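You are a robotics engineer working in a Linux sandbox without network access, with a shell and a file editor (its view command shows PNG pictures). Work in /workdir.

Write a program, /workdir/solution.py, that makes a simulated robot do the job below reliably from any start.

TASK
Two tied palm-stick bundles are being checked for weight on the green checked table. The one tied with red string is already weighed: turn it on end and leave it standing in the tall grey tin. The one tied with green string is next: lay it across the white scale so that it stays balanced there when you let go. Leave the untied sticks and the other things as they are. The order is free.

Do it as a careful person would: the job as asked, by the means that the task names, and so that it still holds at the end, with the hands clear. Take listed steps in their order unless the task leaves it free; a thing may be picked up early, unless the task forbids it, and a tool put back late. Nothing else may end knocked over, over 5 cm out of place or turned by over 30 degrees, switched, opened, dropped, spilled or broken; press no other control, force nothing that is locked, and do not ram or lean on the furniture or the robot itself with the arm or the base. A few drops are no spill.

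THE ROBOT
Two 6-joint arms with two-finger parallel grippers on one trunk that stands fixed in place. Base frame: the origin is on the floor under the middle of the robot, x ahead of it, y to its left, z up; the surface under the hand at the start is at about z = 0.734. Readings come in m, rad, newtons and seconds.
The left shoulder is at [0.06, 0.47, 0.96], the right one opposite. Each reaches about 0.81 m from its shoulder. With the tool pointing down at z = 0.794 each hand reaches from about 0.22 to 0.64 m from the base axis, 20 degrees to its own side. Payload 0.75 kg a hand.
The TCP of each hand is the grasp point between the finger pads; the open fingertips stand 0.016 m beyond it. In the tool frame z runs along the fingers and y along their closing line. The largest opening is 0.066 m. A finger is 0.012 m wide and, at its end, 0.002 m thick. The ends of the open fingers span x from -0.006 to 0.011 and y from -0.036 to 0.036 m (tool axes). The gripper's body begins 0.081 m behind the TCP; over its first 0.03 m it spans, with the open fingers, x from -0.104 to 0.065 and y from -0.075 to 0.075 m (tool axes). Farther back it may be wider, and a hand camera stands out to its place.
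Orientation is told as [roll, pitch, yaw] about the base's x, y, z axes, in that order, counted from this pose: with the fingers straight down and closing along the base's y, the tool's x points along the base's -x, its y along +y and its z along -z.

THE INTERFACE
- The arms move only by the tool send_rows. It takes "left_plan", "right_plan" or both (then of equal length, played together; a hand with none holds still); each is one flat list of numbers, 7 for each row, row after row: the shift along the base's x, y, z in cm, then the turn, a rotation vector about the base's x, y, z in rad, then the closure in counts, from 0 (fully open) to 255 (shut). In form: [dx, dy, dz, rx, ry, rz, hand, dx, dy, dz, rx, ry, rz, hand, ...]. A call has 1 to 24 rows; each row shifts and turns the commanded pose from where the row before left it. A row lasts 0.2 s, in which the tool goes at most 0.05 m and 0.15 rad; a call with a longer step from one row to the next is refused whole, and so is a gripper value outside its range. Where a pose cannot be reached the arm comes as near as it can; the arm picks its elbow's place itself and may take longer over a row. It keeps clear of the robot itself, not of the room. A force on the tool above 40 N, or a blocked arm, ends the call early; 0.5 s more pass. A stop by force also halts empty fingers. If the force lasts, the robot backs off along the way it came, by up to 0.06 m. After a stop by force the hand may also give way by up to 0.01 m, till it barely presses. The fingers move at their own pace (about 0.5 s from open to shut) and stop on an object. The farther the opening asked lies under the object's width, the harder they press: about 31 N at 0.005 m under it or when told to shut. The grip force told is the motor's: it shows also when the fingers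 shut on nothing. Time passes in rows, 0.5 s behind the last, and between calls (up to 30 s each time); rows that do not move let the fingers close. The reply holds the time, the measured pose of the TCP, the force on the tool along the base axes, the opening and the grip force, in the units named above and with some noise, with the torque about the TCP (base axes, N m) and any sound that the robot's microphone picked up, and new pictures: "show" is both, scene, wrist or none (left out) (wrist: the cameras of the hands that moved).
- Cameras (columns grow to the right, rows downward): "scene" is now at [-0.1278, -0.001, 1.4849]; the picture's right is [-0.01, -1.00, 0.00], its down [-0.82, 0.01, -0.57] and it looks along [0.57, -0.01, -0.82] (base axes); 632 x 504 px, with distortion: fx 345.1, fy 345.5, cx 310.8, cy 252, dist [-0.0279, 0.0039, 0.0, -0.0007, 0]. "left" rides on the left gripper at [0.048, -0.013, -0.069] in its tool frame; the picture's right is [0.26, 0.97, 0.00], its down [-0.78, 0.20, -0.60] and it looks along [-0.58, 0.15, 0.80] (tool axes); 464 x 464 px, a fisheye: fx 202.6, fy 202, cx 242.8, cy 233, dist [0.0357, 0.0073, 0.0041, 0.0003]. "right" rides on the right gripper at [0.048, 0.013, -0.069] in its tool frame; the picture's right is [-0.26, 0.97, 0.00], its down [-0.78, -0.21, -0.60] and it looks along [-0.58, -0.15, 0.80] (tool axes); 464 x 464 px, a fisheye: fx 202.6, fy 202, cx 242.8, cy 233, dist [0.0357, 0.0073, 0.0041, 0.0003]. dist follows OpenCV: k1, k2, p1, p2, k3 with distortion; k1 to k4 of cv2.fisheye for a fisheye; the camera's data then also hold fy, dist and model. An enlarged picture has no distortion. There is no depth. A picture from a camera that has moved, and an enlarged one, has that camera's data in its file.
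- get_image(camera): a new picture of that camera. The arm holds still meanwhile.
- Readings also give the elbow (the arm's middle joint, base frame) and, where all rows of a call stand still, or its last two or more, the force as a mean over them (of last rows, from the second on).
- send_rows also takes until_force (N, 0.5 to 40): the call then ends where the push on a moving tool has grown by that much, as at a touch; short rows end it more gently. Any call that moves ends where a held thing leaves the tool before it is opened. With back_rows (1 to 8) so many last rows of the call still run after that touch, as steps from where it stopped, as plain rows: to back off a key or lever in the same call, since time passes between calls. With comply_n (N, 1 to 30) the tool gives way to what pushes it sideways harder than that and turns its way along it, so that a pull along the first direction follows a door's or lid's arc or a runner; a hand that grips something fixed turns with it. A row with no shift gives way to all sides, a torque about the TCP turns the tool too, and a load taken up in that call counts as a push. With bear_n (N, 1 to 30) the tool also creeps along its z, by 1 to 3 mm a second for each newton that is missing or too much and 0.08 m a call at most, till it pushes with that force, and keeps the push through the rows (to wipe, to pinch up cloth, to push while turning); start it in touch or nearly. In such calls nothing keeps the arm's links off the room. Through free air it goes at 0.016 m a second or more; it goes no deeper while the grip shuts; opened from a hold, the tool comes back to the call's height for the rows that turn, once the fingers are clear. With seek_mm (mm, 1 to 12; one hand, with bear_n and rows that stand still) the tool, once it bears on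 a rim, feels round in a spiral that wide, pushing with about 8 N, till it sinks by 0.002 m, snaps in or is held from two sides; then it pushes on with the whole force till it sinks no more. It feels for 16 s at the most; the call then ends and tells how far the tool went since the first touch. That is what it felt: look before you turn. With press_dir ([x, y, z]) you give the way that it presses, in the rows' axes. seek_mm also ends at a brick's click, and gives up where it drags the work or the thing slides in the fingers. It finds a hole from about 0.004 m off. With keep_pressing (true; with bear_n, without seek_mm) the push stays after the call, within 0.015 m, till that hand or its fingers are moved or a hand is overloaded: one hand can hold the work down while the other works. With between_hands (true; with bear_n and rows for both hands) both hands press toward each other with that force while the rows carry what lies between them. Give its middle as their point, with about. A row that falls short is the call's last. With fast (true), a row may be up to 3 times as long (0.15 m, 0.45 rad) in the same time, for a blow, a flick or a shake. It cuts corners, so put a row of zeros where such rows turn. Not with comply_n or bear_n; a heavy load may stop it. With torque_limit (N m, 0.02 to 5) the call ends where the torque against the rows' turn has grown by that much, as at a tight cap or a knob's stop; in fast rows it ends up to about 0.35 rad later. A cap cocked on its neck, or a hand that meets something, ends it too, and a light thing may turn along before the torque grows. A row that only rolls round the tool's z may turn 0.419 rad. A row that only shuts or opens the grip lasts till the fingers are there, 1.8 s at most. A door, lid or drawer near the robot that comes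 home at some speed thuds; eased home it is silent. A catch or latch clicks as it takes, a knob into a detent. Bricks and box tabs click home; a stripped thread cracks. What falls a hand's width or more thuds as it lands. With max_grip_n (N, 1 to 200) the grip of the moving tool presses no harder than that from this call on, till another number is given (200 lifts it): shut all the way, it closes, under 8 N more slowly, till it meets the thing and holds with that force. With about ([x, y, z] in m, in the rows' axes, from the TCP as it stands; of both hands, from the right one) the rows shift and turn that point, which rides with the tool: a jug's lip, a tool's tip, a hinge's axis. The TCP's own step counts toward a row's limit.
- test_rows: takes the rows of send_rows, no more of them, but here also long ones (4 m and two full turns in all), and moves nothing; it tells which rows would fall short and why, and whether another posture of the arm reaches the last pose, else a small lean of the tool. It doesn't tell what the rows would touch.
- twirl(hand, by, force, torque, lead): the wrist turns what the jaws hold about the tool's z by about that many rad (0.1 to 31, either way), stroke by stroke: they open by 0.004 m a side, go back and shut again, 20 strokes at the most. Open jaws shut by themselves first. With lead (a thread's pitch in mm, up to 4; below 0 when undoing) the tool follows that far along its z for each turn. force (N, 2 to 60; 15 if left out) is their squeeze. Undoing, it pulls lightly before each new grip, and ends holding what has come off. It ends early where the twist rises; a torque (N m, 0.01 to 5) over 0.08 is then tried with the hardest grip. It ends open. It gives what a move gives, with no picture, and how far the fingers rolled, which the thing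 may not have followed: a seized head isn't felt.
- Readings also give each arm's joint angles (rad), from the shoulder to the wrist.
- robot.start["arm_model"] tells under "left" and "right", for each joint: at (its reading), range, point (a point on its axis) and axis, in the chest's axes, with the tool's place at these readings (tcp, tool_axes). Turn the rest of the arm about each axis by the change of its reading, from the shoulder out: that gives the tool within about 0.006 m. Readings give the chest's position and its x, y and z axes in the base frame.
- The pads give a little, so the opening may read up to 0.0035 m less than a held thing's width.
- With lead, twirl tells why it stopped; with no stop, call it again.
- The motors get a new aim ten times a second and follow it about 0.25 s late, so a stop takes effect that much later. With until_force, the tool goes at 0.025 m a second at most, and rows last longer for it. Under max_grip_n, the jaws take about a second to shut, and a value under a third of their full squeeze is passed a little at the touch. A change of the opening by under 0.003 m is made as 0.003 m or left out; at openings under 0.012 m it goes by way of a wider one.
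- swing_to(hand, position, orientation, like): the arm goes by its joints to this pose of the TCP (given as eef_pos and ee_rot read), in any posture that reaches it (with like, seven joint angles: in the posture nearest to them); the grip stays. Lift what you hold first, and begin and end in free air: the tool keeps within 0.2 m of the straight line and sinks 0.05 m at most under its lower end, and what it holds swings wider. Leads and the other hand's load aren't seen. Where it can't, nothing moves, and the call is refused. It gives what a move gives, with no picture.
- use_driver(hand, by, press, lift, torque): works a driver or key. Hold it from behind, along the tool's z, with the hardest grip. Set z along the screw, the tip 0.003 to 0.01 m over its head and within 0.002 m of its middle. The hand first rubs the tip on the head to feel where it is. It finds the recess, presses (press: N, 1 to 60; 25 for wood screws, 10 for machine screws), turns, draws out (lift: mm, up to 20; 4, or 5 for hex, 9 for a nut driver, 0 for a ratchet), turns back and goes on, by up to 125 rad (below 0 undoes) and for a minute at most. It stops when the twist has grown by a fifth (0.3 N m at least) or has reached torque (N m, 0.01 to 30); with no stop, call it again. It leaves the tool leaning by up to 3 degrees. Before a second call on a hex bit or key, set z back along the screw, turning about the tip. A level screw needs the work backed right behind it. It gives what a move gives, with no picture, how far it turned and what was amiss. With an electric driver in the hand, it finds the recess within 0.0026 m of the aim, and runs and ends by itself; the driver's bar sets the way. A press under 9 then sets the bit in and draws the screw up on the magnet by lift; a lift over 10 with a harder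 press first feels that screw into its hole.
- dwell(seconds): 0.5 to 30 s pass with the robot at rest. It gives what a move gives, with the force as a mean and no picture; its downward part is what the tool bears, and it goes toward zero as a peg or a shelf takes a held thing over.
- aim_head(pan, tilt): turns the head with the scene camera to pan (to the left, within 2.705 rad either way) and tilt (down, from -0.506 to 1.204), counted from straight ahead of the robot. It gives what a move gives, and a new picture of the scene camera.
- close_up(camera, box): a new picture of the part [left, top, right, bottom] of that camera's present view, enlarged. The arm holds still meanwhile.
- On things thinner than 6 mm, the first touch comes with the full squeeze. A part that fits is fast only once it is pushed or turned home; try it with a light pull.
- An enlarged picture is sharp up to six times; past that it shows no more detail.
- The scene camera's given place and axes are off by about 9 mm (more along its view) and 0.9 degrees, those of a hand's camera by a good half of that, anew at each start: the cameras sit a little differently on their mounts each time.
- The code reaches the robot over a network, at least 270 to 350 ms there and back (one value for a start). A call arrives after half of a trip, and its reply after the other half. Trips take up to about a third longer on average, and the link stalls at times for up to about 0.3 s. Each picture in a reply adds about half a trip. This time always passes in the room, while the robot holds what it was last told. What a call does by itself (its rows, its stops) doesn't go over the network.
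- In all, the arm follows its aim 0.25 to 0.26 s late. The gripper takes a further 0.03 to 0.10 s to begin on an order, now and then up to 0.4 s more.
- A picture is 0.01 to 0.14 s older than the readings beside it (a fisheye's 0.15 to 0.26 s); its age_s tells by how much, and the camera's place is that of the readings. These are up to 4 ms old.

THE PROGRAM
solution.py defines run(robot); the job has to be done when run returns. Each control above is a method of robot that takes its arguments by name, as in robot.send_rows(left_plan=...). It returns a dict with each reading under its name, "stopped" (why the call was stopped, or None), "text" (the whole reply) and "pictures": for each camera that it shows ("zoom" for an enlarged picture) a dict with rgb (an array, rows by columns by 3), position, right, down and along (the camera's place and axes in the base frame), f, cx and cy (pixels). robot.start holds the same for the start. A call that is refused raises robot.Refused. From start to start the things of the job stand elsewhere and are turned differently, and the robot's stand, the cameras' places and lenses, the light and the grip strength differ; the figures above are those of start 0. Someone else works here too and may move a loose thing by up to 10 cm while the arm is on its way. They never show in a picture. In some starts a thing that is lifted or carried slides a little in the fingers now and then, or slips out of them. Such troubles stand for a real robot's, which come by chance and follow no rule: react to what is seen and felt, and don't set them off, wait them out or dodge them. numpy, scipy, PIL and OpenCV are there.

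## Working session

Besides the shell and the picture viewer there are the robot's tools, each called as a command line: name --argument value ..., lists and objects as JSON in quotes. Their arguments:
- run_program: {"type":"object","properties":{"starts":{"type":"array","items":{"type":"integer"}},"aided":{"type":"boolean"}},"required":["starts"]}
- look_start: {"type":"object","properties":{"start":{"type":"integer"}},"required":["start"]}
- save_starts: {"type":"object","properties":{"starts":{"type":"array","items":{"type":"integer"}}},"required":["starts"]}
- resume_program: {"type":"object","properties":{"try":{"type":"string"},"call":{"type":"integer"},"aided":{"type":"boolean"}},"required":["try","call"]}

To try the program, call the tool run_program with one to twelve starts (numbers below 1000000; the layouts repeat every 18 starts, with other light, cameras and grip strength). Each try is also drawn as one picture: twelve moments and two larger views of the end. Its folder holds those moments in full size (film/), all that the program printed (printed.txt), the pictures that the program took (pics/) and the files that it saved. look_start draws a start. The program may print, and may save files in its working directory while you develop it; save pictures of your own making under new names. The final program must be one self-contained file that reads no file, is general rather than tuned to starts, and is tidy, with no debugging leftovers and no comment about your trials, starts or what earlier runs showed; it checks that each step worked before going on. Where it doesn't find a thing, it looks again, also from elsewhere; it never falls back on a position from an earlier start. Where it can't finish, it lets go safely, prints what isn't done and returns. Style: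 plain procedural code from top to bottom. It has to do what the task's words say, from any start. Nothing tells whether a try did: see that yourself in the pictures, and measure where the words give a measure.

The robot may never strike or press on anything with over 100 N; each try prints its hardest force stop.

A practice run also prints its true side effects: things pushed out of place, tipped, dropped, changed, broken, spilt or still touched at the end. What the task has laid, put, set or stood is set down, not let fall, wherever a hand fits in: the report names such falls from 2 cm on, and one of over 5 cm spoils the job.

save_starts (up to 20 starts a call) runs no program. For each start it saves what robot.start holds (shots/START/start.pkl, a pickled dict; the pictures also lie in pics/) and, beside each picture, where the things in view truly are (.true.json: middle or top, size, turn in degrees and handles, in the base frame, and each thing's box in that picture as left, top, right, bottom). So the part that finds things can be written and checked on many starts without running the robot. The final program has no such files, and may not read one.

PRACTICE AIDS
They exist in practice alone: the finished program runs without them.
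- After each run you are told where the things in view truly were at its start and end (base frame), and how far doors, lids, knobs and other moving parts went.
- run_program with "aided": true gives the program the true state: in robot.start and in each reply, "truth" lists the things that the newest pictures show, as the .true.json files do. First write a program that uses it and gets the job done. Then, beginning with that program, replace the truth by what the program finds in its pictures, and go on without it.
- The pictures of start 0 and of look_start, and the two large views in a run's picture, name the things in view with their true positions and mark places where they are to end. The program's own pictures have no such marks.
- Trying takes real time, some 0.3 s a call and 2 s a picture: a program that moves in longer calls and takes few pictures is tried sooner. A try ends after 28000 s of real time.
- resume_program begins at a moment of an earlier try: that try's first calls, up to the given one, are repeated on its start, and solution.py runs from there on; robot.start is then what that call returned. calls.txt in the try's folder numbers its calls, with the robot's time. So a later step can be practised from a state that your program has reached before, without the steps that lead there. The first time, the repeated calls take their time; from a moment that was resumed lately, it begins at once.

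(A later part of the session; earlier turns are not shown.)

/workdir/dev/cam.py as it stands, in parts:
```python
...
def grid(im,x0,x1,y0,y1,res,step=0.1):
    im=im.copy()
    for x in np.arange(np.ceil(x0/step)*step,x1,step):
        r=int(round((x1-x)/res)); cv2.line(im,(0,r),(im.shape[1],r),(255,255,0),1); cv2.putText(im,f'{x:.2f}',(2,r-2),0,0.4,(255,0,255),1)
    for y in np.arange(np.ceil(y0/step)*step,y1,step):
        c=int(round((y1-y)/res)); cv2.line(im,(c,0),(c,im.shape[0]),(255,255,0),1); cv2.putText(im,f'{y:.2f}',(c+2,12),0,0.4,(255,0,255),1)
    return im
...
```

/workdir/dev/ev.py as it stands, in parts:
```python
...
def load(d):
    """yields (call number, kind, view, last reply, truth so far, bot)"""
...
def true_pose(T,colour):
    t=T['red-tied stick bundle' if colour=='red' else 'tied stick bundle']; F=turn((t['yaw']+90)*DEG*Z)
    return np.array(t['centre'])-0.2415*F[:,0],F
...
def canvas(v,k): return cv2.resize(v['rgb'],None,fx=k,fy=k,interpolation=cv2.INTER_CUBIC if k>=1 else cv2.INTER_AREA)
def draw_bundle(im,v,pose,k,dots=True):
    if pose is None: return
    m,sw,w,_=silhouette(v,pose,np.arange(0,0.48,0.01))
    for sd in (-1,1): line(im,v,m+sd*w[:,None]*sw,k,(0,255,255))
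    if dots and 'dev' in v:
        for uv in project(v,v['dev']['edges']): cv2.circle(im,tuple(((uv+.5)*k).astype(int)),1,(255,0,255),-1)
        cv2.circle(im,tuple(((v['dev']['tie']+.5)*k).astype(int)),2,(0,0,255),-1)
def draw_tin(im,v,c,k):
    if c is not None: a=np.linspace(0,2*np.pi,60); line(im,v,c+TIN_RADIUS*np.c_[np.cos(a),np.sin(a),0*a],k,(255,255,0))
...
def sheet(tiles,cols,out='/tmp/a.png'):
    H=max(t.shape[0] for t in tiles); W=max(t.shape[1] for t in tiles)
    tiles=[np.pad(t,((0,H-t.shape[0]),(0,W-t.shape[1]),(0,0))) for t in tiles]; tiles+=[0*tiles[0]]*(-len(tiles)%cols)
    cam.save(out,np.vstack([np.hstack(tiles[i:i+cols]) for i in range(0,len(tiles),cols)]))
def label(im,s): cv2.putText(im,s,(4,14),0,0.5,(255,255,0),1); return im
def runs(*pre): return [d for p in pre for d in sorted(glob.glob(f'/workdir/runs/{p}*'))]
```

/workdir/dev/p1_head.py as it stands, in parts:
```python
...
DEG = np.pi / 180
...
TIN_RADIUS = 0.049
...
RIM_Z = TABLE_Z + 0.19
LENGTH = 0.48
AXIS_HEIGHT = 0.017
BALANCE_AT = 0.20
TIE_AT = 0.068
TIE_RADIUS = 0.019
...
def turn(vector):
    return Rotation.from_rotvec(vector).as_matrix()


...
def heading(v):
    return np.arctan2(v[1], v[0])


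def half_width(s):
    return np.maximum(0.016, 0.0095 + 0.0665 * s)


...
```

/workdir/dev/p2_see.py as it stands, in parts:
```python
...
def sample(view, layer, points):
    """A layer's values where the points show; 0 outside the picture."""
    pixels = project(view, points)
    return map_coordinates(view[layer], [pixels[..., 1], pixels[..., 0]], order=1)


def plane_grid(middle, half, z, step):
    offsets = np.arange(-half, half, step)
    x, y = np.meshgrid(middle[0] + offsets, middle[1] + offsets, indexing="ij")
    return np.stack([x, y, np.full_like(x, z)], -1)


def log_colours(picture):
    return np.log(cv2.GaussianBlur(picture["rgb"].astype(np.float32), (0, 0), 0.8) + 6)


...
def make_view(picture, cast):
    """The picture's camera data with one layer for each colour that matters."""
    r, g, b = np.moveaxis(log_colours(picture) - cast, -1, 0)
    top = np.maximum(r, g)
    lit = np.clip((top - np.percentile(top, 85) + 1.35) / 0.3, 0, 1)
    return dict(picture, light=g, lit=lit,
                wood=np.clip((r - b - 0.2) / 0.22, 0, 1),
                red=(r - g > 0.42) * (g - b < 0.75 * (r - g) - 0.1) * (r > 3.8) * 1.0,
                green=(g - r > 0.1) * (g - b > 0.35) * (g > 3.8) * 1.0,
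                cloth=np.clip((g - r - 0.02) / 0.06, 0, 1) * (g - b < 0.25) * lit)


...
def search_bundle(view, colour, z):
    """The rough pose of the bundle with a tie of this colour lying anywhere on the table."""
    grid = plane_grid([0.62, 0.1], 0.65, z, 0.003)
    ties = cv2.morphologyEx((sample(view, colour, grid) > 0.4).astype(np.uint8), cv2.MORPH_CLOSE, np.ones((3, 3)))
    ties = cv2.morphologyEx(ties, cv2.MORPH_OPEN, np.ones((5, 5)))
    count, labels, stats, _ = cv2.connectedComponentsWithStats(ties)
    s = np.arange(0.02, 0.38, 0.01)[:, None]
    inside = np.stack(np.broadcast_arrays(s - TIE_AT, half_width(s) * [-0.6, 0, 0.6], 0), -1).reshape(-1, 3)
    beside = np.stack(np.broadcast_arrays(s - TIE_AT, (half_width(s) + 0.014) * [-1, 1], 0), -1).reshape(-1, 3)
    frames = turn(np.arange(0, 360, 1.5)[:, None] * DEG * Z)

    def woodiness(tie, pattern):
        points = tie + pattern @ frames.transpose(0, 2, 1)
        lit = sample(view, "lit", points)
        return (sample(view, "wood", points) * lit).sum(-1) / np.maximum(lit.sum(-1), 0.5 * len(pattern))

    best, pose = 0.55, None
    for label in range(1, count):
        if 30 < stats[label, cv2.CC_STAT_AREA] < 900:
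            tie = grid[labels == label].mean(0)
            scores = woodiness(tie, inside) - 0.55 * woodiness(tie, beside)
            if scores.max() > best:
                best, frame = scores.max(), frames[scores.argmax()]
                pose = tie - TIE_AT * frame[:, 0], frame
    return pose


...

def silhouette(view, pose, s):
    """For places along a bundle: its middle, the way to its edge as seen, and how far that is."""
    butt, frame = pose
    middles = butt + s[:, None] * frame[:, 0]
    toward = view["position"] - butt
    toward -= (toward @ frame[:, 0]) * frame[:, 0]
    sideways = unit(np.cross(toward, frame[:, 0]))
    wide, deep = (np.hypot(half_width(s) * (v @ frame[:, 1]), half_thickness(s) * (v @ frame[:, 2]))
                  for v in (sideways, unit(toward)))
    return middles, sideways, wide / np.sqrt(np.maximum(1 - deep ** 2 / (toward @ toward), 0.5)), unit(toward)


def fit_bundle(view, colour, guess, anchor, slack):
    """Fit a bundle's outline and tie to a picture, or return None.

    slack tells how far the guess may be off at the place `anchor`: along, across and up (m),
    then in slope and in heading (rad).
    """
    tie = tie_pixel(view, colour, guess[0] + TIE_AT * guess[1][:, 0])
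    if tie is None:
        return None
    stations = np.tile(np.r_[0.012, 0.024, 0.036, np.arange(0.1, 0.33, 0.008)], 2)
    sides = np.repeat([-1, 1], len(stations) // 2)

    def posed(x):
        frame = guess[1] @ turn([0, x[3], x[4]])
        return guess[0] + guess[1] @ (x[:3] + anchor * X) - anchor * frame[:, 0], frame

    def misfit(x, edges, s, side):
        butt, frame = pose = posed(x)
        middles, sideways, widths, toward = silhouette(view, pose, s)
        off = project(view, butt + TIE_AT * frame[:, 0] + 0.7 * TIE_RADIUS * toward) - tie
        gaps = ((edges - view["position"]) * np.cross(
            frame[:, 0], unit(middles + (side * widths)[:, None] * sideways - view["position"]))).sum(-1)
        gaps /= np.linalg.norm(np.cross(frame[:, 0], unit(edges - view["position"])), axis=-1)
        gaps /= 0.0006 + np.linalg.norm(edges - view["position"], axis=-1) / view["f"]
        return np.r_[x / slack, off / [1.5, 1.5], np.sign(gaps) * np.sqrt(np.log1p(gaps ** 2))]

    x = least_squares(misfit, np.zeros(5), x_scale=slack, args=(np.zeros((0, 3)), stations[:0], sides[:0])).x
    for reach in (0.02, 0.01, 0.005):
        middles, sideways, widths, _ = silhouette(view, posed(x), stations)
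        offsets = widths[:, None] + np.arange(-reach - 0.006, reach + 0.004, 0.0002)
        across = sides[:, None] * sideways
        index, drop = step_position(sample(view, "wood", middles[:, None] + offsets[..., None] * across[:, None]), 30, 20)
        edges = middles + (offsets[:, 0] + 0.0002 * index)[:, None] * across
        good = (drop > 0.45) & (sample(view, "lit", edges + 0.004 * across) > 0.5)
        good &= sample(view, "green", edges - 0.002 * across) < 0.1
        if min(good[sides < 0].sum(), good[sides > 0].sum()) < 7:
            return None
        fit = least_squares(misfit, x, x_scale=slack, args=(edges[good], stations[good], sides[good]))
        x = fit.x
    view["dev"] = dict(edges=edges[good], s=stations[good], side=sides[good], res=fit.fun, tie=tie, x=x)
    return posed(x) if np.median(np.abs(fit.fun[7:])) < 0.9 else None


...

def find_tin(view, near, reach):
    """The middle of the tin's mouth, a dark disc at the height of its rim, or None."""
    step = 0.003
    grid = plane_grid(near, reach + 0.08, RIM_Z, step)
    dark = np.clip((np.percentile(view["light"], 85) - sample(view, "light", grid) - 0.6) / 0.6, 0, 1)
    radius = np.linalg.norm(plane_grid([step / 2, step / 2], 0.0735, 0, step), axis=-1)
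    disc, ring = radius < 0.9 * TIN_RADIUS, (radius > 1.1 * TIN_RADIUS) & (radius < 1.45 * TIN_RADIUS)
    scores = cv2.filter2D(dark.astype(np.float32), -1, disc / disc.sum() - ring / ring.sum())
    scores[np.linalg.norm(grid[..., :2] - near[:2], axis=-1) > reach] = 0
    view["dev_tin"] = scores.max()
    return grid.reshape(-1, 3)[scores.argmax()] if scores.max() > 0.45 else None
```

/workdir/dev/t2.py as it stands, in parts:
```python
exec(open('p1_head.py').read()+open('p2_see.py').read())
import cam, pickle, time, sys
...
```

View /tmp/a.png

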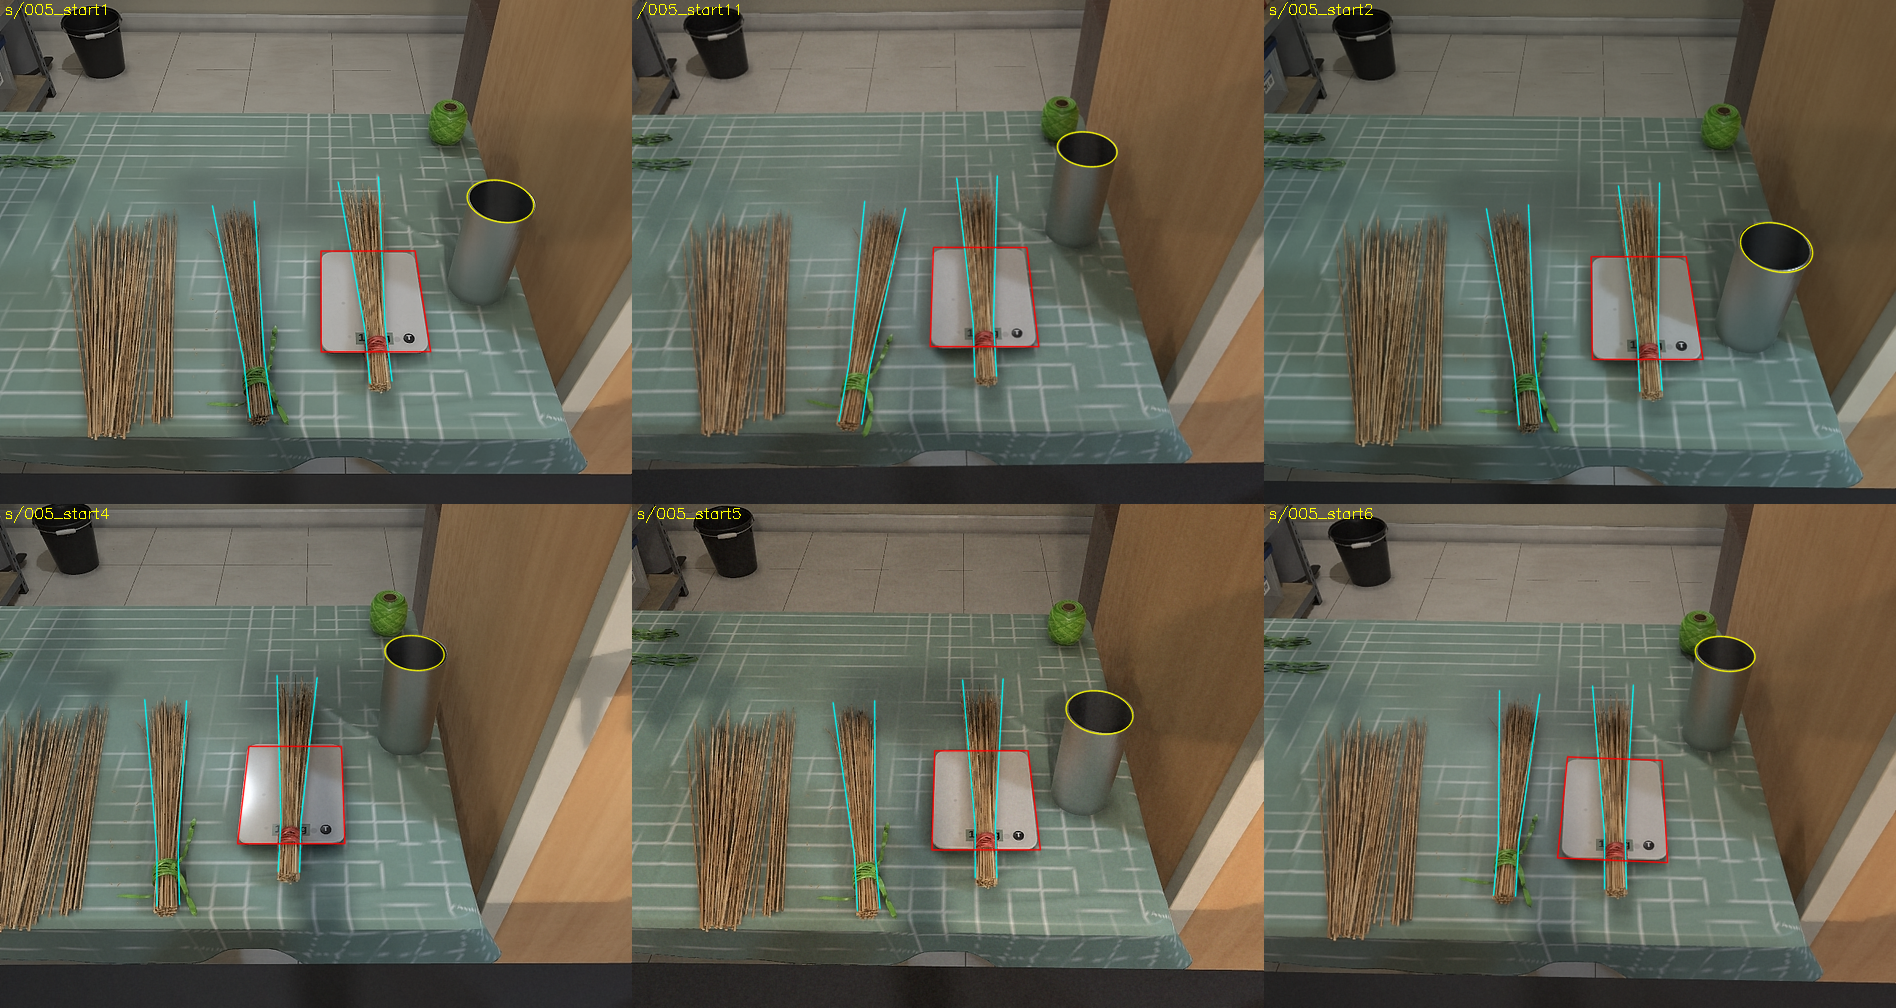

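```bash
cd /workdir/dev; python3 - <<'EOF'
s=open('p2_see.py').read()
s=s.replace("grid = plane_grid([0.62, 0.1], 0.65, z, 0.003)","grid = plane_grid([0.62, 0.1], 0.65, z + 0.7 * TIE_RADIUS, 0.003)")
s=s.replace("tie = grid[labels == label].mean(0)","tie = grid[labels == label].mean(0) - 0.7 * TIE_RADIUS * Z")
s=s.replace("middles + (side * widths)[:, None] * sideways","middles + (side * (widths + x[5]))[:, None] * sideways")
s=s.replace("least_squares(misfit, np.zeros(5),","least_squares(misfit, np.zeros(6),")
s=s.replace("    stations = np.tile(","    slack = np.r_[slack, 0.003]\n    stations = np.tile(")
s=s.replace("offsets = widths[:, None] +","offsets = widths[:, None] + x[5] +")
s=s.replace("fit.fun[7:]","fit.fun[8:]")
open('p2_see.py','w').write(s)
EOF
cat > t5.py <<'EOF'
from ev import *
tiles=[]
for d in runs(*sys.argv[2:]):
    k=0
    for n,kind,v,T,bot in load(d):
        if kind=='scene':
            G={c:search_bundle(v,c,z) for c,z in (('red',.775),('green',.759))}; continue
        k+=1
        if k>6: break
        c='green' if kind=='left' else 'red'; tp=true_pose(T,c)
        if c=='green': tp=(tp[0]-0.014*tp[1][:,1],tp[1])
        g=G[c]; s=0.2
        f=fit_bundle(v,c,g,s,np.array([0.03,0.03,0.003,0.06,0.08]))
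        im=canvas(v,1); draw_bundle(im,v,f,1)
        if c==sys.argv[1]: tiles.append(label(im,d[-9:]+' %d'%n))
        if f is None: print(d[-9:],n,c,'FAIL'); continue
        a=f[0]+s*f[1][:,0]; e=(a-tp[0]-s*tp[1][:,0])@tp[1]
        print(d[-9:],n,c,'err',(e*1000).round(),'slope %.1f yaw %.1f'%(np.arcsin(f[1][2,0])/DEG,(heading(f[1][:,0])-heading(tp[1][:,0]))/DEG),'w %.1f'%(v['dev']['x'][5]*1000),'n',len(v['dev']['s']),'res %.2f'%np.median(np.abs(v['dev']['res'][8:])),v['dev']['res'][6:8].round(1))
        F=turn(heading(f[1][:,0])*Z); a[2]=g[0][2]; G[c]=(a-s*F[:,0],F)
sheet(tiles[:12],4)
EOF
python3 t5.py green 005
```

```text
05_start1 8 green err [ 2. 18. -1.] slope -3.4 yaw 5.0 w -1.9 n 61 res 0.25 [-1.  -0.1]
05_start1 10 green err [ 0. 11. -1.] slope -2.7 yaw 4.6 w -1.5 n 60 res 0.24 [-1.3 -0.2]
05_start1 12 green err [16. 10. -3.] slope -11.1 yaw 4.2 w -2.7 n 52 res 0.37 [-1.  -0.1]
05_start1 17 red err [-2.  5. -0.] slope 1.6 yaw 0.7 w -0.9 n 63 res 0.14 [-0.2  0.1]
05_start1 19 red err [-3.  1. -0.] slope 0.1 yaw 0.8 w -1.0 n 60 res 0.16 [ 0.1 -0. ]
05_start1 21 red err [-7. -1.  0.] slope 0.5 yaw 0.3 w -1.1 n 57 res 0.16 [-0.2  0. ]
5_start11 8 green err [-9. 15. -1.] slope -6.4 yaw -0.1 w -1.7 n 61 res 0.32 [-1.5 -0.3]
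5_start11 10 green err [-1. 13. -1.] slope -5.6 yaw 0.2 w -1.4 n 61 res 0.26 [-2.3 -0.5]
5_start11 12 green err [12. 13. -1.] slope -8.8 yaw 0.3 w -1.9 n 56 res 0.37 [-1.5 -0.3]
5_start11 17 red err [-3.  9.  0.] slope 1.5 yaw -0.9 w -0.8 n 64 res 0.15 [-0.2  0.1]
5_start11 19 red err [-6.  4.  0.] slope 1.5 yaw -1.3 w -0.9 n 63 res 0.19 [-0.4  0.1]
5_start11 21 red err [-10.   2.  -0.] slope 0.8 yaw -1.4 w -1.0 n 61 res 0.17 [-0.5  0.1]
05_start2 8 green err [-14.   9.  -1.] slope -4.7 yaw 2.5 w -2.6 n 59 res 0.28 [-1.6 -0.3]
05_start2 10 green err [-8. 10. -1.] slope -4.5 yaw 3.1 w -2.0 n 55 res 0.33 [-1.6 -0.3]
05_start2 12 green err [14. 13. -3.] slope -13.8 yaw 3.8 w -2.8 n 52 res 0.41 [-0.8 -0. ]
05_start2 17 red err [-7.  9.  0.] slope 1.2 yaw -5.7 w -0.3 n 64 res 0.11 [-0.1  0.1]
05_start2 19 red err [-10.   2.   0.] slope 1.0 yaw -6.3 w -0.5 n 64 res 0.18 [-0.5  0.1]
05_start2 21 red err [-16.   0.  -0.] slope 0.4 yaw -6.6 w -0.5 n 62 res 0.23 [-0.8  0.1]
05_start4 8 green err [  0. -12.  -1.] slope -6.0 yaw 3.0 w -0.7 n 63 res 0.19 [-1.7 -0.4]
05_start4 10 green err [-2. -9. -1.] slope -3.4 yaw 3.3 w -0.7 n 60 res 0.19 [-1.1 -0.2]
05_start4 12 green err [-5. -7. -0.] slope -1.0 yaw 3.7 w -0.1 n 45 res 0.19 [-2.4 -0.8]
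05_start4 17 red err [-10. -12.  -0.] slope -1.7 yaw -5.7 w -1.3 n 49 res 0.22 [-0.3 -0. ]
05_start4 19 red err [ -4. -14.  -1.] slope -3.6 yaw -5.2 w -1.4 n 37 res 0.20 [-0.2  0. ]
05_start4 21 red err [ -2. -15.  -1.] slope -3.7 yaw -5.4 w -1.6 n 30 res 0.12 [-0.  0.]
05_start5 8 green err [-12.  -5.  -1.] slope -6.2 yaw 2.6 w -1.2 n 63 res 0.25 [-1.7 -0.4]
05_start5 10 green err [-5. -1. -1.] slope -5.1 yaw 3.2 w -1.1 n 59 res 0.24 [-2.1 -0.4]
05_start5 12 green err [-2.  2. -0.] slope -4.5 yaw 3.2 w -0.8 n 50 res 0.22 [-2.5 -0.7]
05_start5 17 red err [-8. -7. -0.] slope 0.5 yaw 0.3 w -1.2 n 64 res 0.18 [-0.2  0. ]
05_start5 19 red err [-6. -7. -0.] slope -1.3 yaw 0.5 w -1.4 n 60 res 0.25 [-0.4  0.1]
05_start5 21 red err [-11.  -7.  -0.] slope -0.2 yaw -0.5 w -1.4 n 56 res 0.22 [-0.8  0.2]
05_start6 8 green err [ 6.  6. -1.] slope -5.0 yaw 1.1 w -1.4 n 64 res 0.30 [-1.4 -0.3]
05_start6 10 green err [ 6.  2. -1.] slope -7.4 yaw 0.3 w -1.5 n 62 res 0.27 [-1.  -0.3]
05_start6 12 green err [ 1. -1. -0.] slope -1.6 yaw 0.4 w -0.6 n 47 res 0.30 [-1.6 -0.5]
05_start6 17 red err [11. 15.  0.] slope 3.9 yaw 5.6 w -0.7 n 63 res 0.21 [-0.2  0.2]
05_start6 19 red err [4. 9. 0.] slope 3.4 yaw 6.1 w -0.8 n 61 res 0.17 [-0.1  0. ]
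05_start6 21 red err [2. 6. 0.] slope 2.9 yaw 6.0 w -1.2 n 57 res 0.17 [ 0.1 -0. ]
```

View /tmp/a.png

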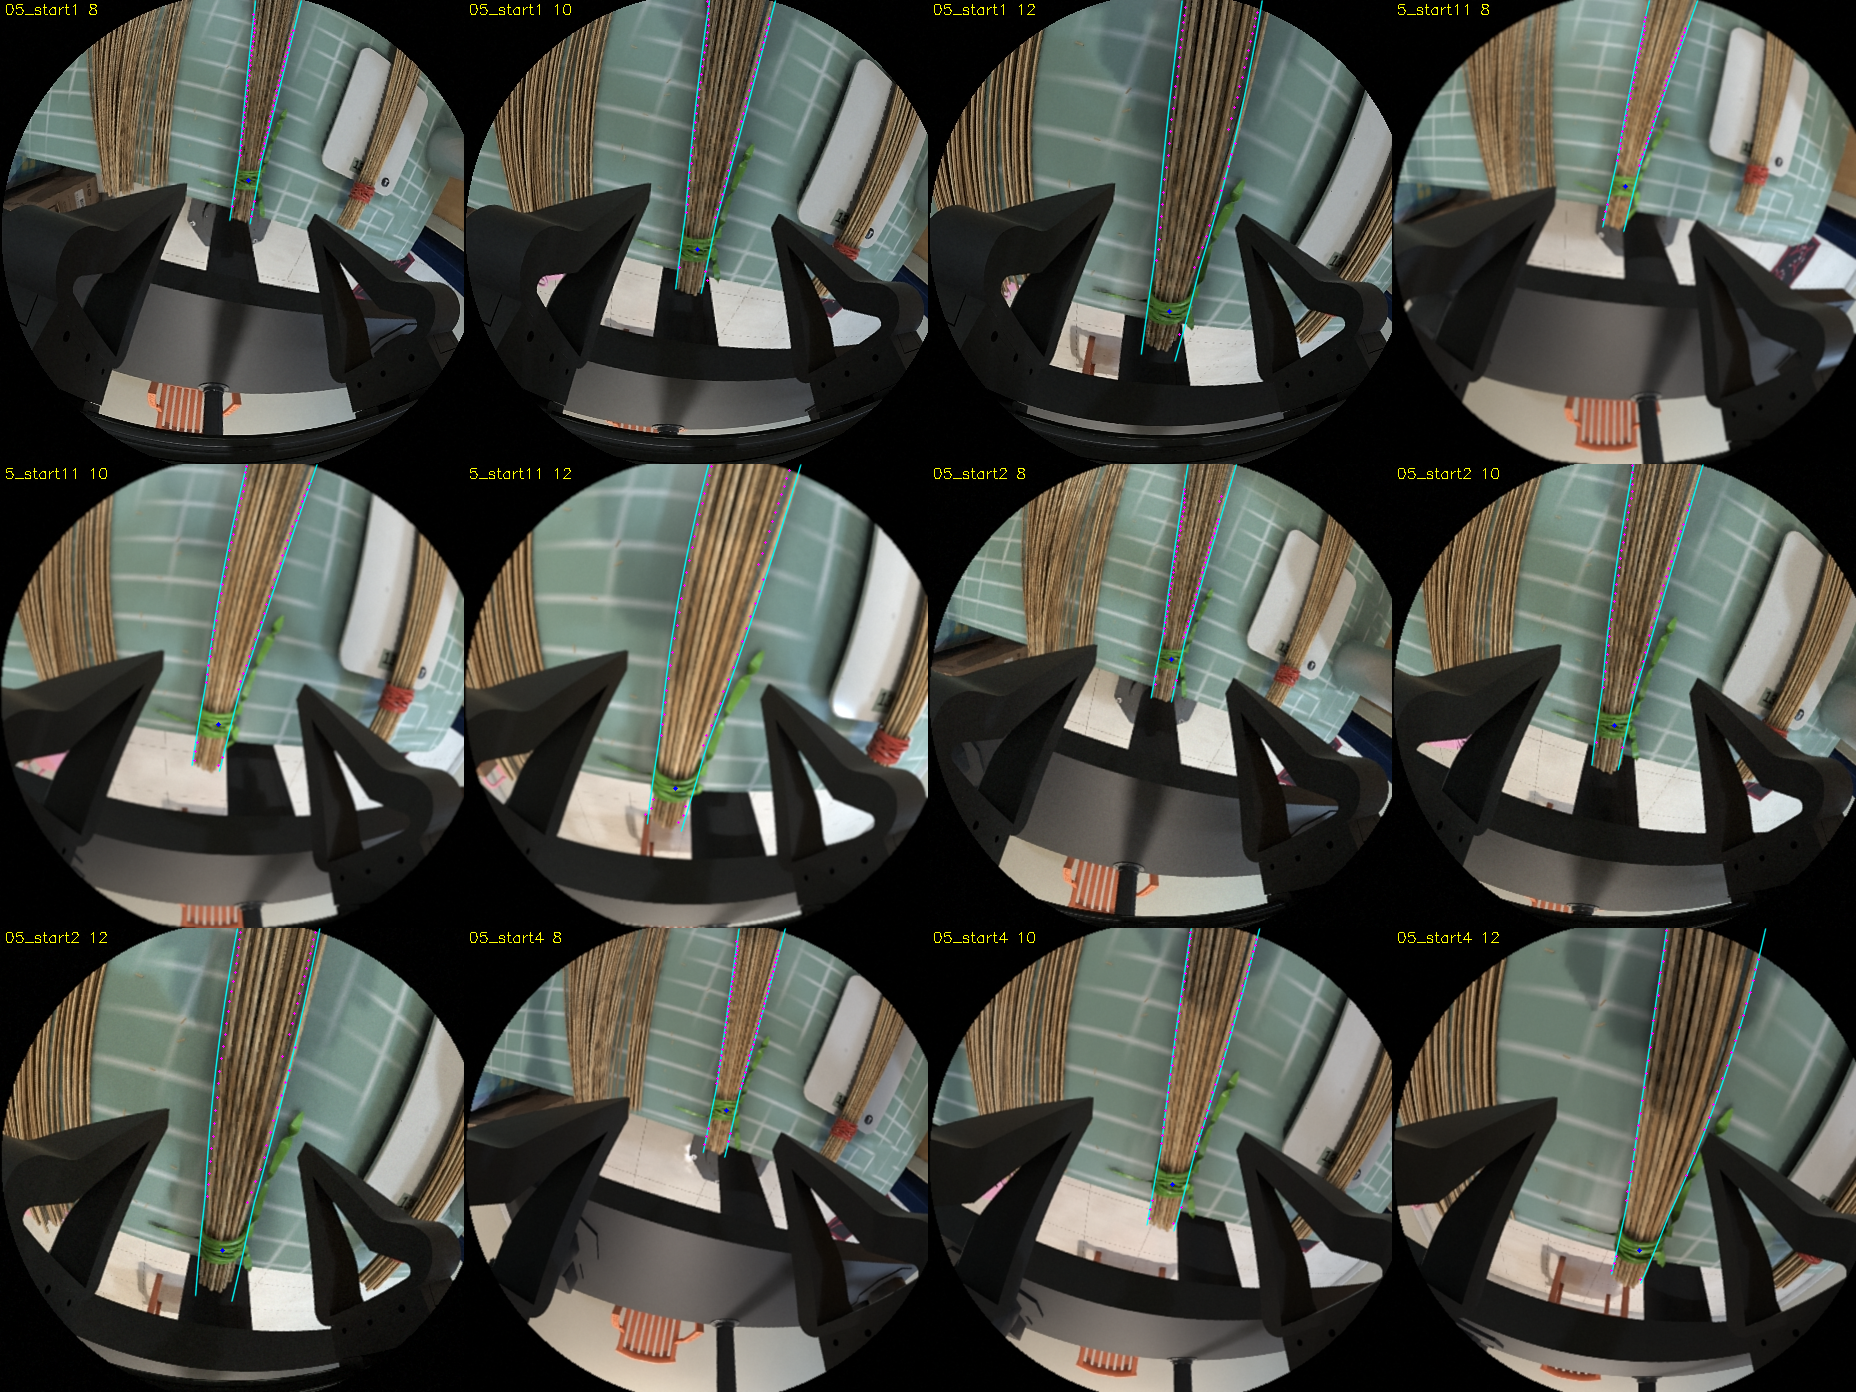

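```bash
cd /workdir/dev; cat > t6.py <<'EOF'
from ev import *
tiles=[]
for d in runs('005_start1','005_start2','005_start6'):
    if d.endswith('11'): continue
    for n,kind,v,T,bot in load(d):
        if n in (12,21):
            r,g,b=np.moveaxis(log_colours(v)-bot['cast'][kind],-1,0)
            im=np.clip((r-b+0.2)/1.0*255,0,255).astype(np.uint8)
            im=cv2.applyColorMap(im,cv2.COLORMAP_TURBO)[...,::-1]
            tiles.append(cv2.resize(np.hstack([v['rgb'][:400,150:350],im[:400,150:350]]),None,fx=1.5,fy=1.5))
sheet(tiles,3)
EOF
python3 t6.py
```

```text
(no output)
```

View /tmp/a.png

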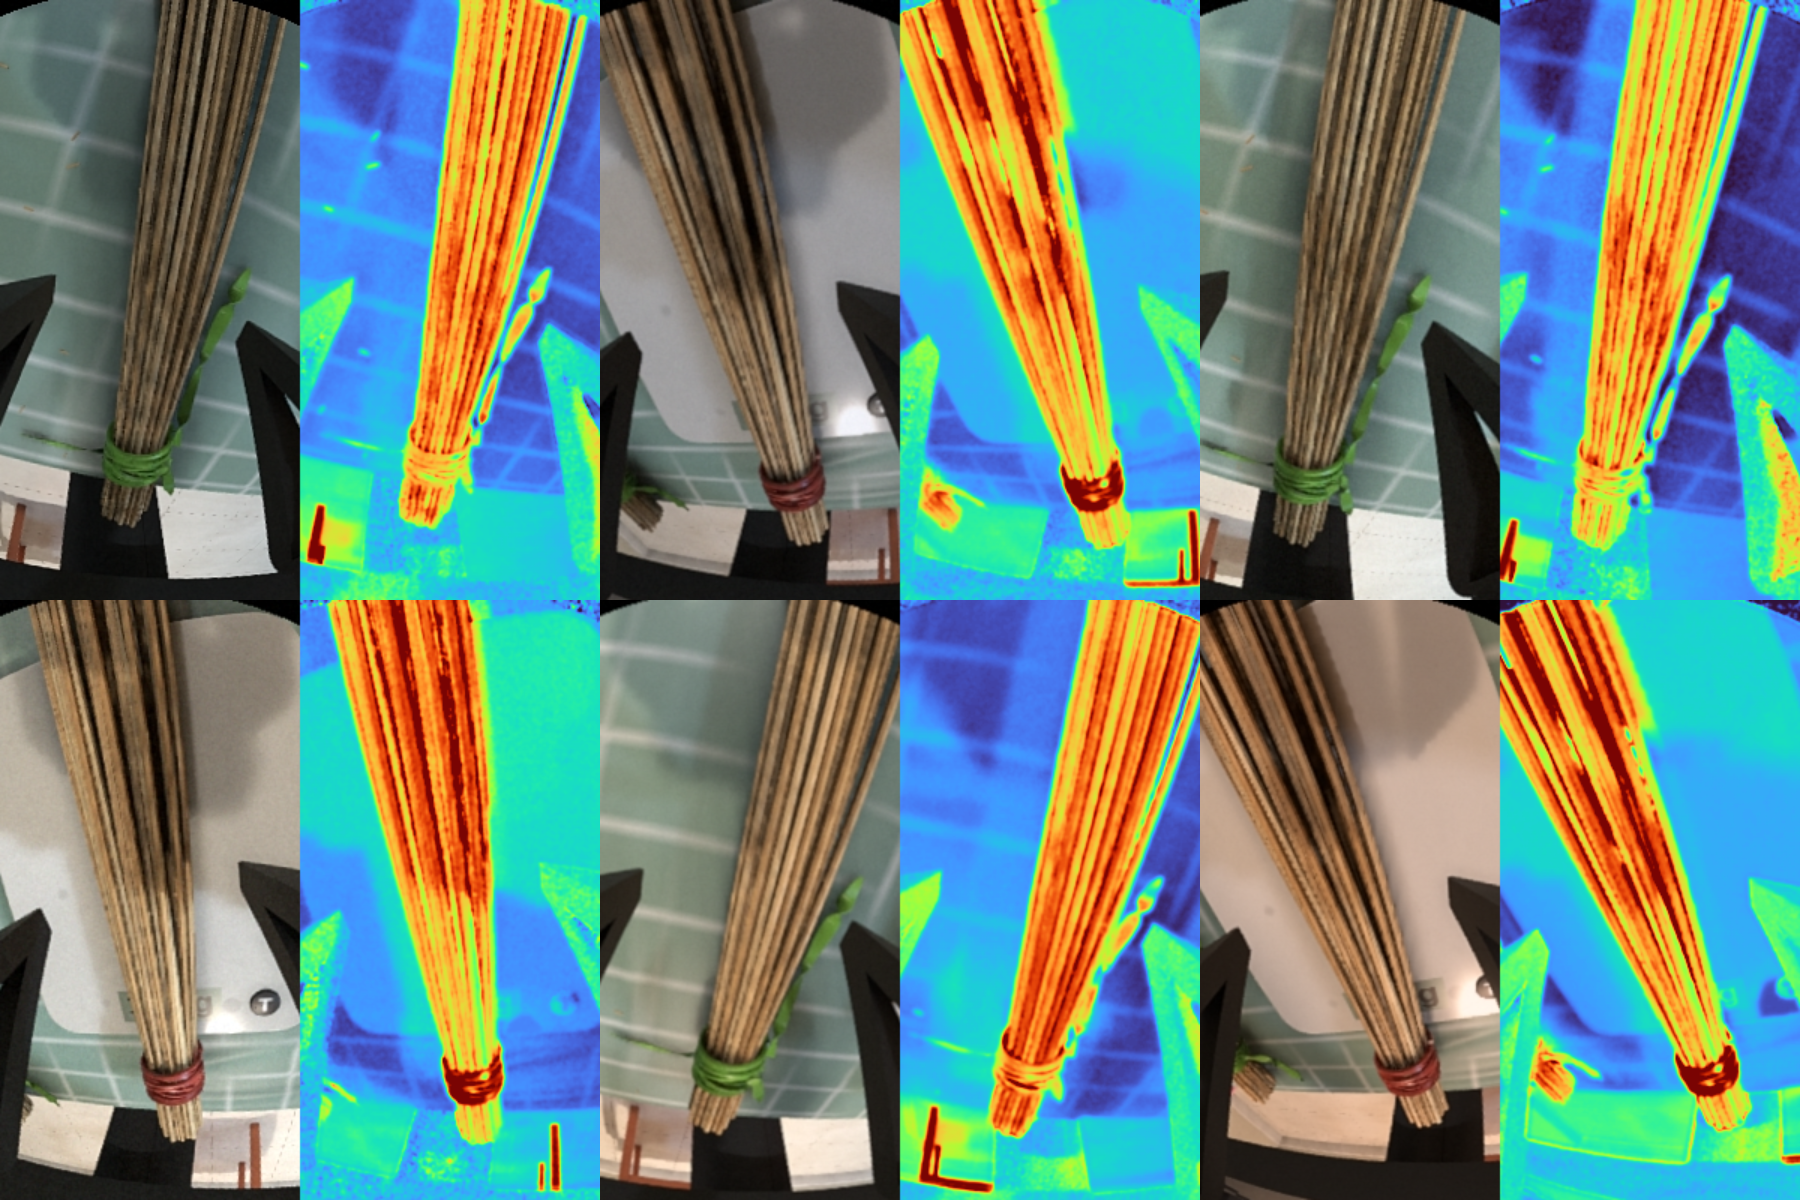

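```bash
cd /workdir/dev; python3 - <<'EOF'
s=open('p2_see.py').read()
s=s.replace("""    return dict(picture, light=g, lit=lit,
                wood=np.clip((r - b - 0.2) / 0.22, 0, 1),""","""    green = (g - r > 0.1) * (g - b > 0.35) * (g > 3.8) * 1.0
    return dict(picture, light=g, lit=lit, green=green,
                wood=np.clip((r - b - 0.17) / 0.25, 0, 1) * np.clip((r - g + 0.05) / 0.1, 0, 1),""")
s=s.replace("""                green=(g - r > 0.1) * (g - b > 0.35) * (g > 3.8) * 1.0,\n""","")
s=s.replace("np.arange(-reach - 0.006, reach + 0.004, 0.0002)","np.arange(-reach - 0.002, reach + 0.006, 0.0002)")
s=s.replace("across[:, None]), 30, 20)","across[:, None]), 10, 30)")
s=s.replace("""        good &= sample(view, "green", edges - 0.002 * across) < 0.1\n""","")
open('p2_see.py','w').write(s)
EOF
cat > t7.py <<'EOF'
from ev import *
import collections
P=collections.defaultdict(list)
for d in runs('005'):
    k=0
    for n,kind,v,T,bot in load(d):
        if kind=='scene':
            G={c:search_bundle(v,c,z) for c,z in (('red',.775),('green',.759))}; continue
        k+=1
        if k>6: break
        c='green' if kind=='left' else 'red'
        f=fit_bundle(v,c,G[c],0.2,np.array([0.03,0.03,0.0003,0.001,0.08]))
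        if f is None: print('fail'); continue
        D=v['dev']; m,sw,w,_=silhouette(v,f,D['s'])
        off=((D['edges']-m)@sw)*D['side']-w
        for s,sd,o in zip(D['s'],D['side'],off): P[c,(k-1)%3,round(s/0.04),sd].append(o)
        P[c,(k-1)%3,'butt'].append(0)
for c in ('red','green'):
  for k in range(3):
    for sd in (-1,1): print(c,k,sd,[(round(i*0.04,2),round(1000*np.median(P[c,k,i,sd]),1)) for i in range(9) if P[c,k,i,sd]].__repr__().replace('np.float64',''))
EOF
python3 t7.py
```

```text
red 0 -1 [(0.0, (-1.3)), (0.04, (-1.9)), (0.08, (-1.5)), (0.12, (-1.9)), (0.16, (-2.5)), (0.2, (-2.8)), (0.24, (-1.6)), (0.28, (-1.1)), (0.32, (-0.3))]
red 0 1 [(0.0, (-3.2)), (0.04, (-3.0)), (0.08, (-0.9)), (0.12, (-1.6)), (0.16, (-2.0)), (0.2, (-2.0)), (0.24, (-1.8)), (0.28, (-1.4)), (0.32, (-1.5))]
red 1 -1 [(0.0, (-1.3)), (0.04, (-1.5)), (0.08, (-1.4)), (0.12, (-1.7)), (0.16, (-2.0)), (0.2, (-2.4)), (0.24, (-1.8)), (0.28, (0.4)), (0.32, (0.2))]
red 1 1 [(0.0, (-3.1)), (0.04, (-3.2)), (0.08, (-1.6)), (0.12, (-1.4)), (0.16, (-1.8)), (0.2, (-1.8)), (0.24, (-1.4)), (0.28, (-1.4)), (0.32, (-1.7))]
red 2 -1 [(0.0, (0.8)), (0.04, (-0.4)), (0.08, (-1.4)), (0.12, (-1.9)), (0.16, (-2.2)), (0.2, (-2.5)), (0.24, (-1.7)), (0.28, (0.2)), (0.32, (-0.6))]
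red 2 1 [(0.0, (-0.9)), (0.04, (-0.9)), (0.08, (-1.9)), (0.12, (-1.8)), (0.16, (-2.0)), (0.2, (-1.9)), (0.24, (-1.6)), (0.28, (-1.4)), (0.32, (-1.6))]
green 0 -1 [(0.0, (0.2)), (0.04, (-0.2)), (0.08, (-2.5)), (0.12, (-1.7)), (0.16, (-1.9)), (0.2, (-2.7)), (0.24, (-3.7)), (0.28, (-2.9)), (0.32, (-2.3))]
green 0 1 [(0.0, (1.9)), (0.04, (-0.2)), (0.08, (-0.2)), (0.12, (-0.9)), (0.16, (-1.6)), (0.2, (-2.7)), (0.24, (-3.5)), (0.28, (-4.2)), (0.32, (-2.3))]
green 1 -1 [(0.0, (-0.1)), (0.04, (0.1)), (0.08, (-2.4)), (0.12, (-1.6)), (0.16, (-1.7)), (0.2, (-2.7)), (0.24, (-2.9)), (0.28, (-2.9)), (0.32, (-2.9))]
green 1 1 [(0.0, (-0.1)), (0.04, (-0.7)), (0.08, (0.2)), (0.12, (-0.7)), (0.16, (-1.4)), (0.2, (-2.4)), (0.24, (-3.4)), (0.28, (-4.1)), (0.32, (-3.2))]
green 2 -1 [(0.0, (-0.3)), (0.04, (-0.1)), (0.08, (-2.2)), (0.12, (-1.9)), (0.16, (-2.1)), (0.2, (-2.6)), (0.24, (-2.8)), (0.28, (-3.0)), (0.32, (-3.6))]
green 2 1 [(0.0, (1.2)), (0.04, (0.4)), (0.08, (0.2)), (0.12, (-0.4)), (0.16, (-1.3)), (0.2, (-2.3)), (0.24, (-2.7)), (0.28, (-3.4)), (0.32, (-4.2))]
```

```bash
cd /workdir/dev; python3 - <<'EOF'
s=open('p1_head.py').read()
s=s.replace('''def half_width(s):
    return np.maximum(0.016, 0.0095 + 0.0665 * s)''','''def half_width(colour, s):
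    return np.maximum(0.015, 0.0208 + TAPER[colour] * (s - 0.2))''')
s=s.replace("AXIS_HEIGHT = 0.017\n","TAPER = {\"red\": 0.071, \"green\": 0.054}\nAXIS_HEIGHT = 0.017\n")
open('p1_head.py','w').write(s)
s=open('p2_see.py').read()
s=s.replace("half_width(s)","half_width(colour, s)").replace("def silhouette(view, pose, s)","def silhouette(view, colour, pose, s)").replace("silhouette(view, pose, s)","silhouette(view, colour, pose, s)").replace("silhouette(view, posed(x)","silhouette(view, colour, posed(x)")
s=s.replace("slack = np.r_[slack, 0.003]","slack = np.r_[slack, 0.002]")
open('p2_see.py','w').write(s)
s=open('ev.py').read()
s=s.replace("def draw_bundle(im,v,pose,k,dots=True)","def draw_bundle(im,v,pose,k,c='red',dots=True)").replace("silhouette(v,pose","silhouette(v,c,pose")
open('ev.py','w').write(s)
EOF
sed -i 's/draw_bundle(im,v,f,1)/draw_bundle(im,v,f,1,c)/; s/0.003,0.06,0.08/0.003,0.03,0.08/' t5.py; python3 t5.py red 005 | cut -c3-
```

```text
_start1 8 green err [ 1. 19.  0.] slope 0.4 yaw 5.4 w -0.9 n 63 res 0.15 [-1.  -0.1]
_start1 10 green err [-3. 11.  0.] slope 0.7 yaw 4.9 w -0.6 n 60 res 0.20 [-1.4 -0.2]
_start1 12 green err [-4.  7.  0.] slope 0.5 yaw 5.0 w -0.5 n 54 res 0.19 [-2.1 -0.5]
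_start1 17 red err [-2.  5.  0.] slope 0.7 yaw 0.9 w -0.1 n 64 res 0.14 [-0.3  0.1]
_start1 19 red err [-4.  1.  0.] slope 0.5 yaw 0.5 w 0.1 n 59 res 0.19 [-0.2  0.1]
_start1 21 red err [-8. -1.  1.] slope 1.0 yaw -0.1 w -0.1 n 58 res 0.21 [-0.7  0.2]
start11 8 green err [-10.  15.  -0.] slope -0.5 yaw 0.1 w -0.6 n 63 res 0.28 [-1.4 -0.3]
start11 10 green err [-6. 14. -1.] slope -1.3 yaw 0.5 w -0.4 n 62 res 0.24 [-2.2 -0.5]
start11 12 green err [-4. 12. -1.] slope -2.4 yaw 0.5 w -0.5 n 56 res 0.21 [-1.9 -0.4]
start11 17 red err [-2.  9.  0.] slope 0.6 yaw -0.7 w -0.1 n 64 res 0.14 [-0.3  0.1]
start11 19 red err [-5.  4.  0.] slope 1.0 yaw -1.3 w 0.1 n 62 res 0.19 [-0.6  0.1]
start11 21 red err [-9.  2.  0.] slope 0.6 yaw -1.4 w 0.0 n 60 res 0.18 [-0.7  0.1]
_start2 8 green err [-15.   9.  -0.] slope -0.5 yaw 3.0 w -1.7 n 61 res 0.25 [-1.5 -0.3]
_start2 10 green err [-13.  10.  -0.] slope 0.0 yaw 3.3 w -1.3 n 60 res 0.35 [-1.7 -0.3]
_start2 12 green err [-12.  10.  -1.] slope -1.0 yaw 3.6 w -1.2 n 53 res 0.11 [-2.7 -0.5]
_start2 17 red err [-7.  9.  0.] slope 0.6 yaw -5.6 w 0.4 n 64 res 0.13 [-0.3  0.1]
_start2 19 red err [-9.  2.  0.] slope 0.6 yaw -6.3 w 0.6 n 63 res 0.18 [-0.6  0.1]
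_start2 21 red err [-14.   0.   0.] slope -0.1 yaw -6.4 w 0.6 n 62 res 0.21 [-0.9  0.1]
_start4 8 green err [  0. -12.   0.] slope -0.3 yaw 4.0 w 0.5 n 64 res 0.14 [-1.6 -0.4]
_start4 10 green err [-5. -9.  0.] slope 0.2 yaw 4.0 w 0.4 n 59 res 0.08 [-1.  -0.2]
_start4 12 green err [-8. -7.  1.] slope 0.5 yaw 4.3 w 0.7 n 47 res 0.11 [-2.3 -0.7]
_start4 17 red err [ -9. -12.  -0.] slope -0.2 yaw -6.1 w -0.3 n 47 res 0.18 [-0.3  0. ]
_start4 19 red err [ -4. -14.  -0.] slope -0.3 yaw -6.2 w -0.1 n 37 res 0.31 [-0.4  0.1]
_start4 21 red err [ -3. -15.  -1.] slope -0.6 yaw -6.3 w -0.1 n 31 res 0.24 [-0.5  0.1]
_start5 8 green err [-13.  -5.  -0.] slope -0.5 yaw 3.5 w -0.1 n 64 res 0.23 [-1.7 -0.4]
_start5 10 green err [-9. -1. -0.] slope -1.1 yaw 3.8 w -0.0 n 60 res 0.21 [-2.1 -0.4]
_start5 12 green err [-11.   1.  -0.] slope -1.1 yaw 4.2 w 0.1 n 50 res 0.11 [-2.6 -0.7]
_start5 17 red err [-8. -7. -0.] slope 0.2 yaw 0.3 w -0.4 n 64 res 0.15 [-0.3  0.1]
_start5 19 red err [-7. -7. -0.] slope -0.4 yaw 0.1 w -0.2 n 59 res 0.30 [-0.7  0.1]
_start5 21 red err [-9. -6. -0.] slope -0.9 yaw -0.2 w -0.3 n 57 res 0.23 [-0.9  0.2]
_start6 8 green err [ 6.  6. -0.] slope -0.0 yaw 1.6 w -0.2 n 64 res 0.24 [-1.3 -0.3]
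_start6 10 green err [-0.  1. -0.] slope -0.1 yaw 1.0 w -0.2 n 60 res 0.17 [-1.3 -0.4]
_start6 12 green err [-3. -1.  0.] slope 0.1 yaw 1.0 w 0.1 n 54 res 0.22 [-1.7 -0.6]
_start6 17 red err [12. 15.  0.] slope 1.6 yaw 6.1 w 0.1 n 63 res 0.17 [-0.3  0.2]
_start6 19 red err [ 5. 10.  1.] slope 2.4 yaw 6.2 w 0.1 n 61 res 0.20 [-0.5  0.2]
_start6 21 red err [3. 6. 2.] slope 3.0 yaw 5.9 w -0.3 n 56 res 0.17 [-0.3  0.1]
```

```bash
cd /workdir/dev; python3 - <<'EOF'
s=open('p2_see.py').read()
i=s.index('def find_tin')
s=s[:i]+'''def find_tin(view, near, reach):
    """The middle of the tin's mouth, a dark disc at the height of its rim, or None."""
    rim = TIN_RADIUS * turn(np.arange(0, 360, 7.5)[:, None] * DEG * Z)[:, :, 0]

    def contrast(middles, gap):
        outer, inner = (sample(view, "light", middles[..., None, :] + k * rim) for k in (1 + gap, 1 - gap))
        return np.tanh((outer - inner) / 0.4).mean(-1)

    grid = plane_grid(near, reach, near[2], 0.005).reshape(-1, 3)
    best = grid[np.argmax(contrast(grid, 0.16))]
    for gap in (0.1, 0.05):
        best = minimize(lambda middle: (middle[2] - near[2]) ** 2 / 0.1 ** 2 - contrast(middle, gap), best, method="Nelder-Mead",
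                        options={"initial_simplex": best + 0.004 * np.eye(4, 3), "xatol": 2e-4}).x
    view["dev_tin"] = contrast(best, 0.08)
    return best if contrast(best, 0.08) > 0.3 else None
'''
s=s.replace("off / [1.5, 1.5]","off / [3, 1.5]")
open('p2_see.py','w').write(s)
EOF
cat > t8.py <<'EOF'
from ev import *
tiles=[]
for d in runs('005'):
    k=0
    for n,kind,v,T,bot in load(d):
        k+=1
        if kind!='scene' and k<8: continue
        c=np.array(T['tall stick tin']['centre']); c[2]=RIM_Z; t0=time.time()
        t=find_tin(v,np.array([0.6,-0.1,RIM_Z]),0.35) if kind=='scene' else find_tin(v,c+[0.02,0.02,0],0.13)
        print(d[-9:],n,kind,None if t is None else ((t-c)*1000).round(),round(v['dev_tin'],2),round(time.time()-t0,2))
        if kind!='scene': im=canvas(v,1); draw_tin(im,v,t,1); tiles.append(label(im[200:,80:400],d[-9:]))
sheet(tiles,6)
EOF
python3 t8.py
```

```text
05_start1 6 scene [ -6.  10. -14.] 0.97 0.21
05_start1 26 right [ -5. -10.  -9.] 0.98 0.03
05_start1 28 right [-5. -9. -6.] 0.98 0.03
05_start1 30 right [-6. -8. -5.] 0.99 0.04
5_start11 6 scene [ 15.   2. -19.] 0.97 0.2
5_start11 26 right [-1. -1. -7.] 0.99 0.03
5_start11 28 right [-2. -4. -6.] 0.99 0.03
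5_start11 30 right [-3. -5. -3.] 0.99 0.04
05_start2 6 scene [-17.  -5. -16.] 0.95 0.21
05_start2 26 right [-13.  11. -23.] 0.86 0.03
05_start2 29 right [-11.  -4. -14.] 0.99 0.03
05_start2 31 right [ -8. -12. -14.] 0.99 0.04
05_start4 6 scene [17. -7.  0.] 0.95 0.21
05_start4 27 right [ -2.  17. -12.] 0.98 0.03
05_start4 29 right [  1.   5. -13.] 0.97 0.03
05_start4 31 right [  3.  -7. -12.] 0.98 0.03
05_start5 6 scene [  7.  -7. -15.] 0.93 0.2
05_start5 26 right [  9. -16.  -3.] 0.99 0.03
05_start5 28 right [ 10. -13.   3.] 0.99 0.03
05_start5 30 right [  7. -10.   7.] 0.98 0.03
05_start6 6 scene [  0.  -9. -30.] 0.95 0.19
05_start6 26 right [ -8. -18.  -6.] 0.98 0.03
05_start6 28 right [-14.  -4.  -8.] 0.98 0.04
05_start6 30 right [-14.   7.  -9.] 0.99 0.04
```

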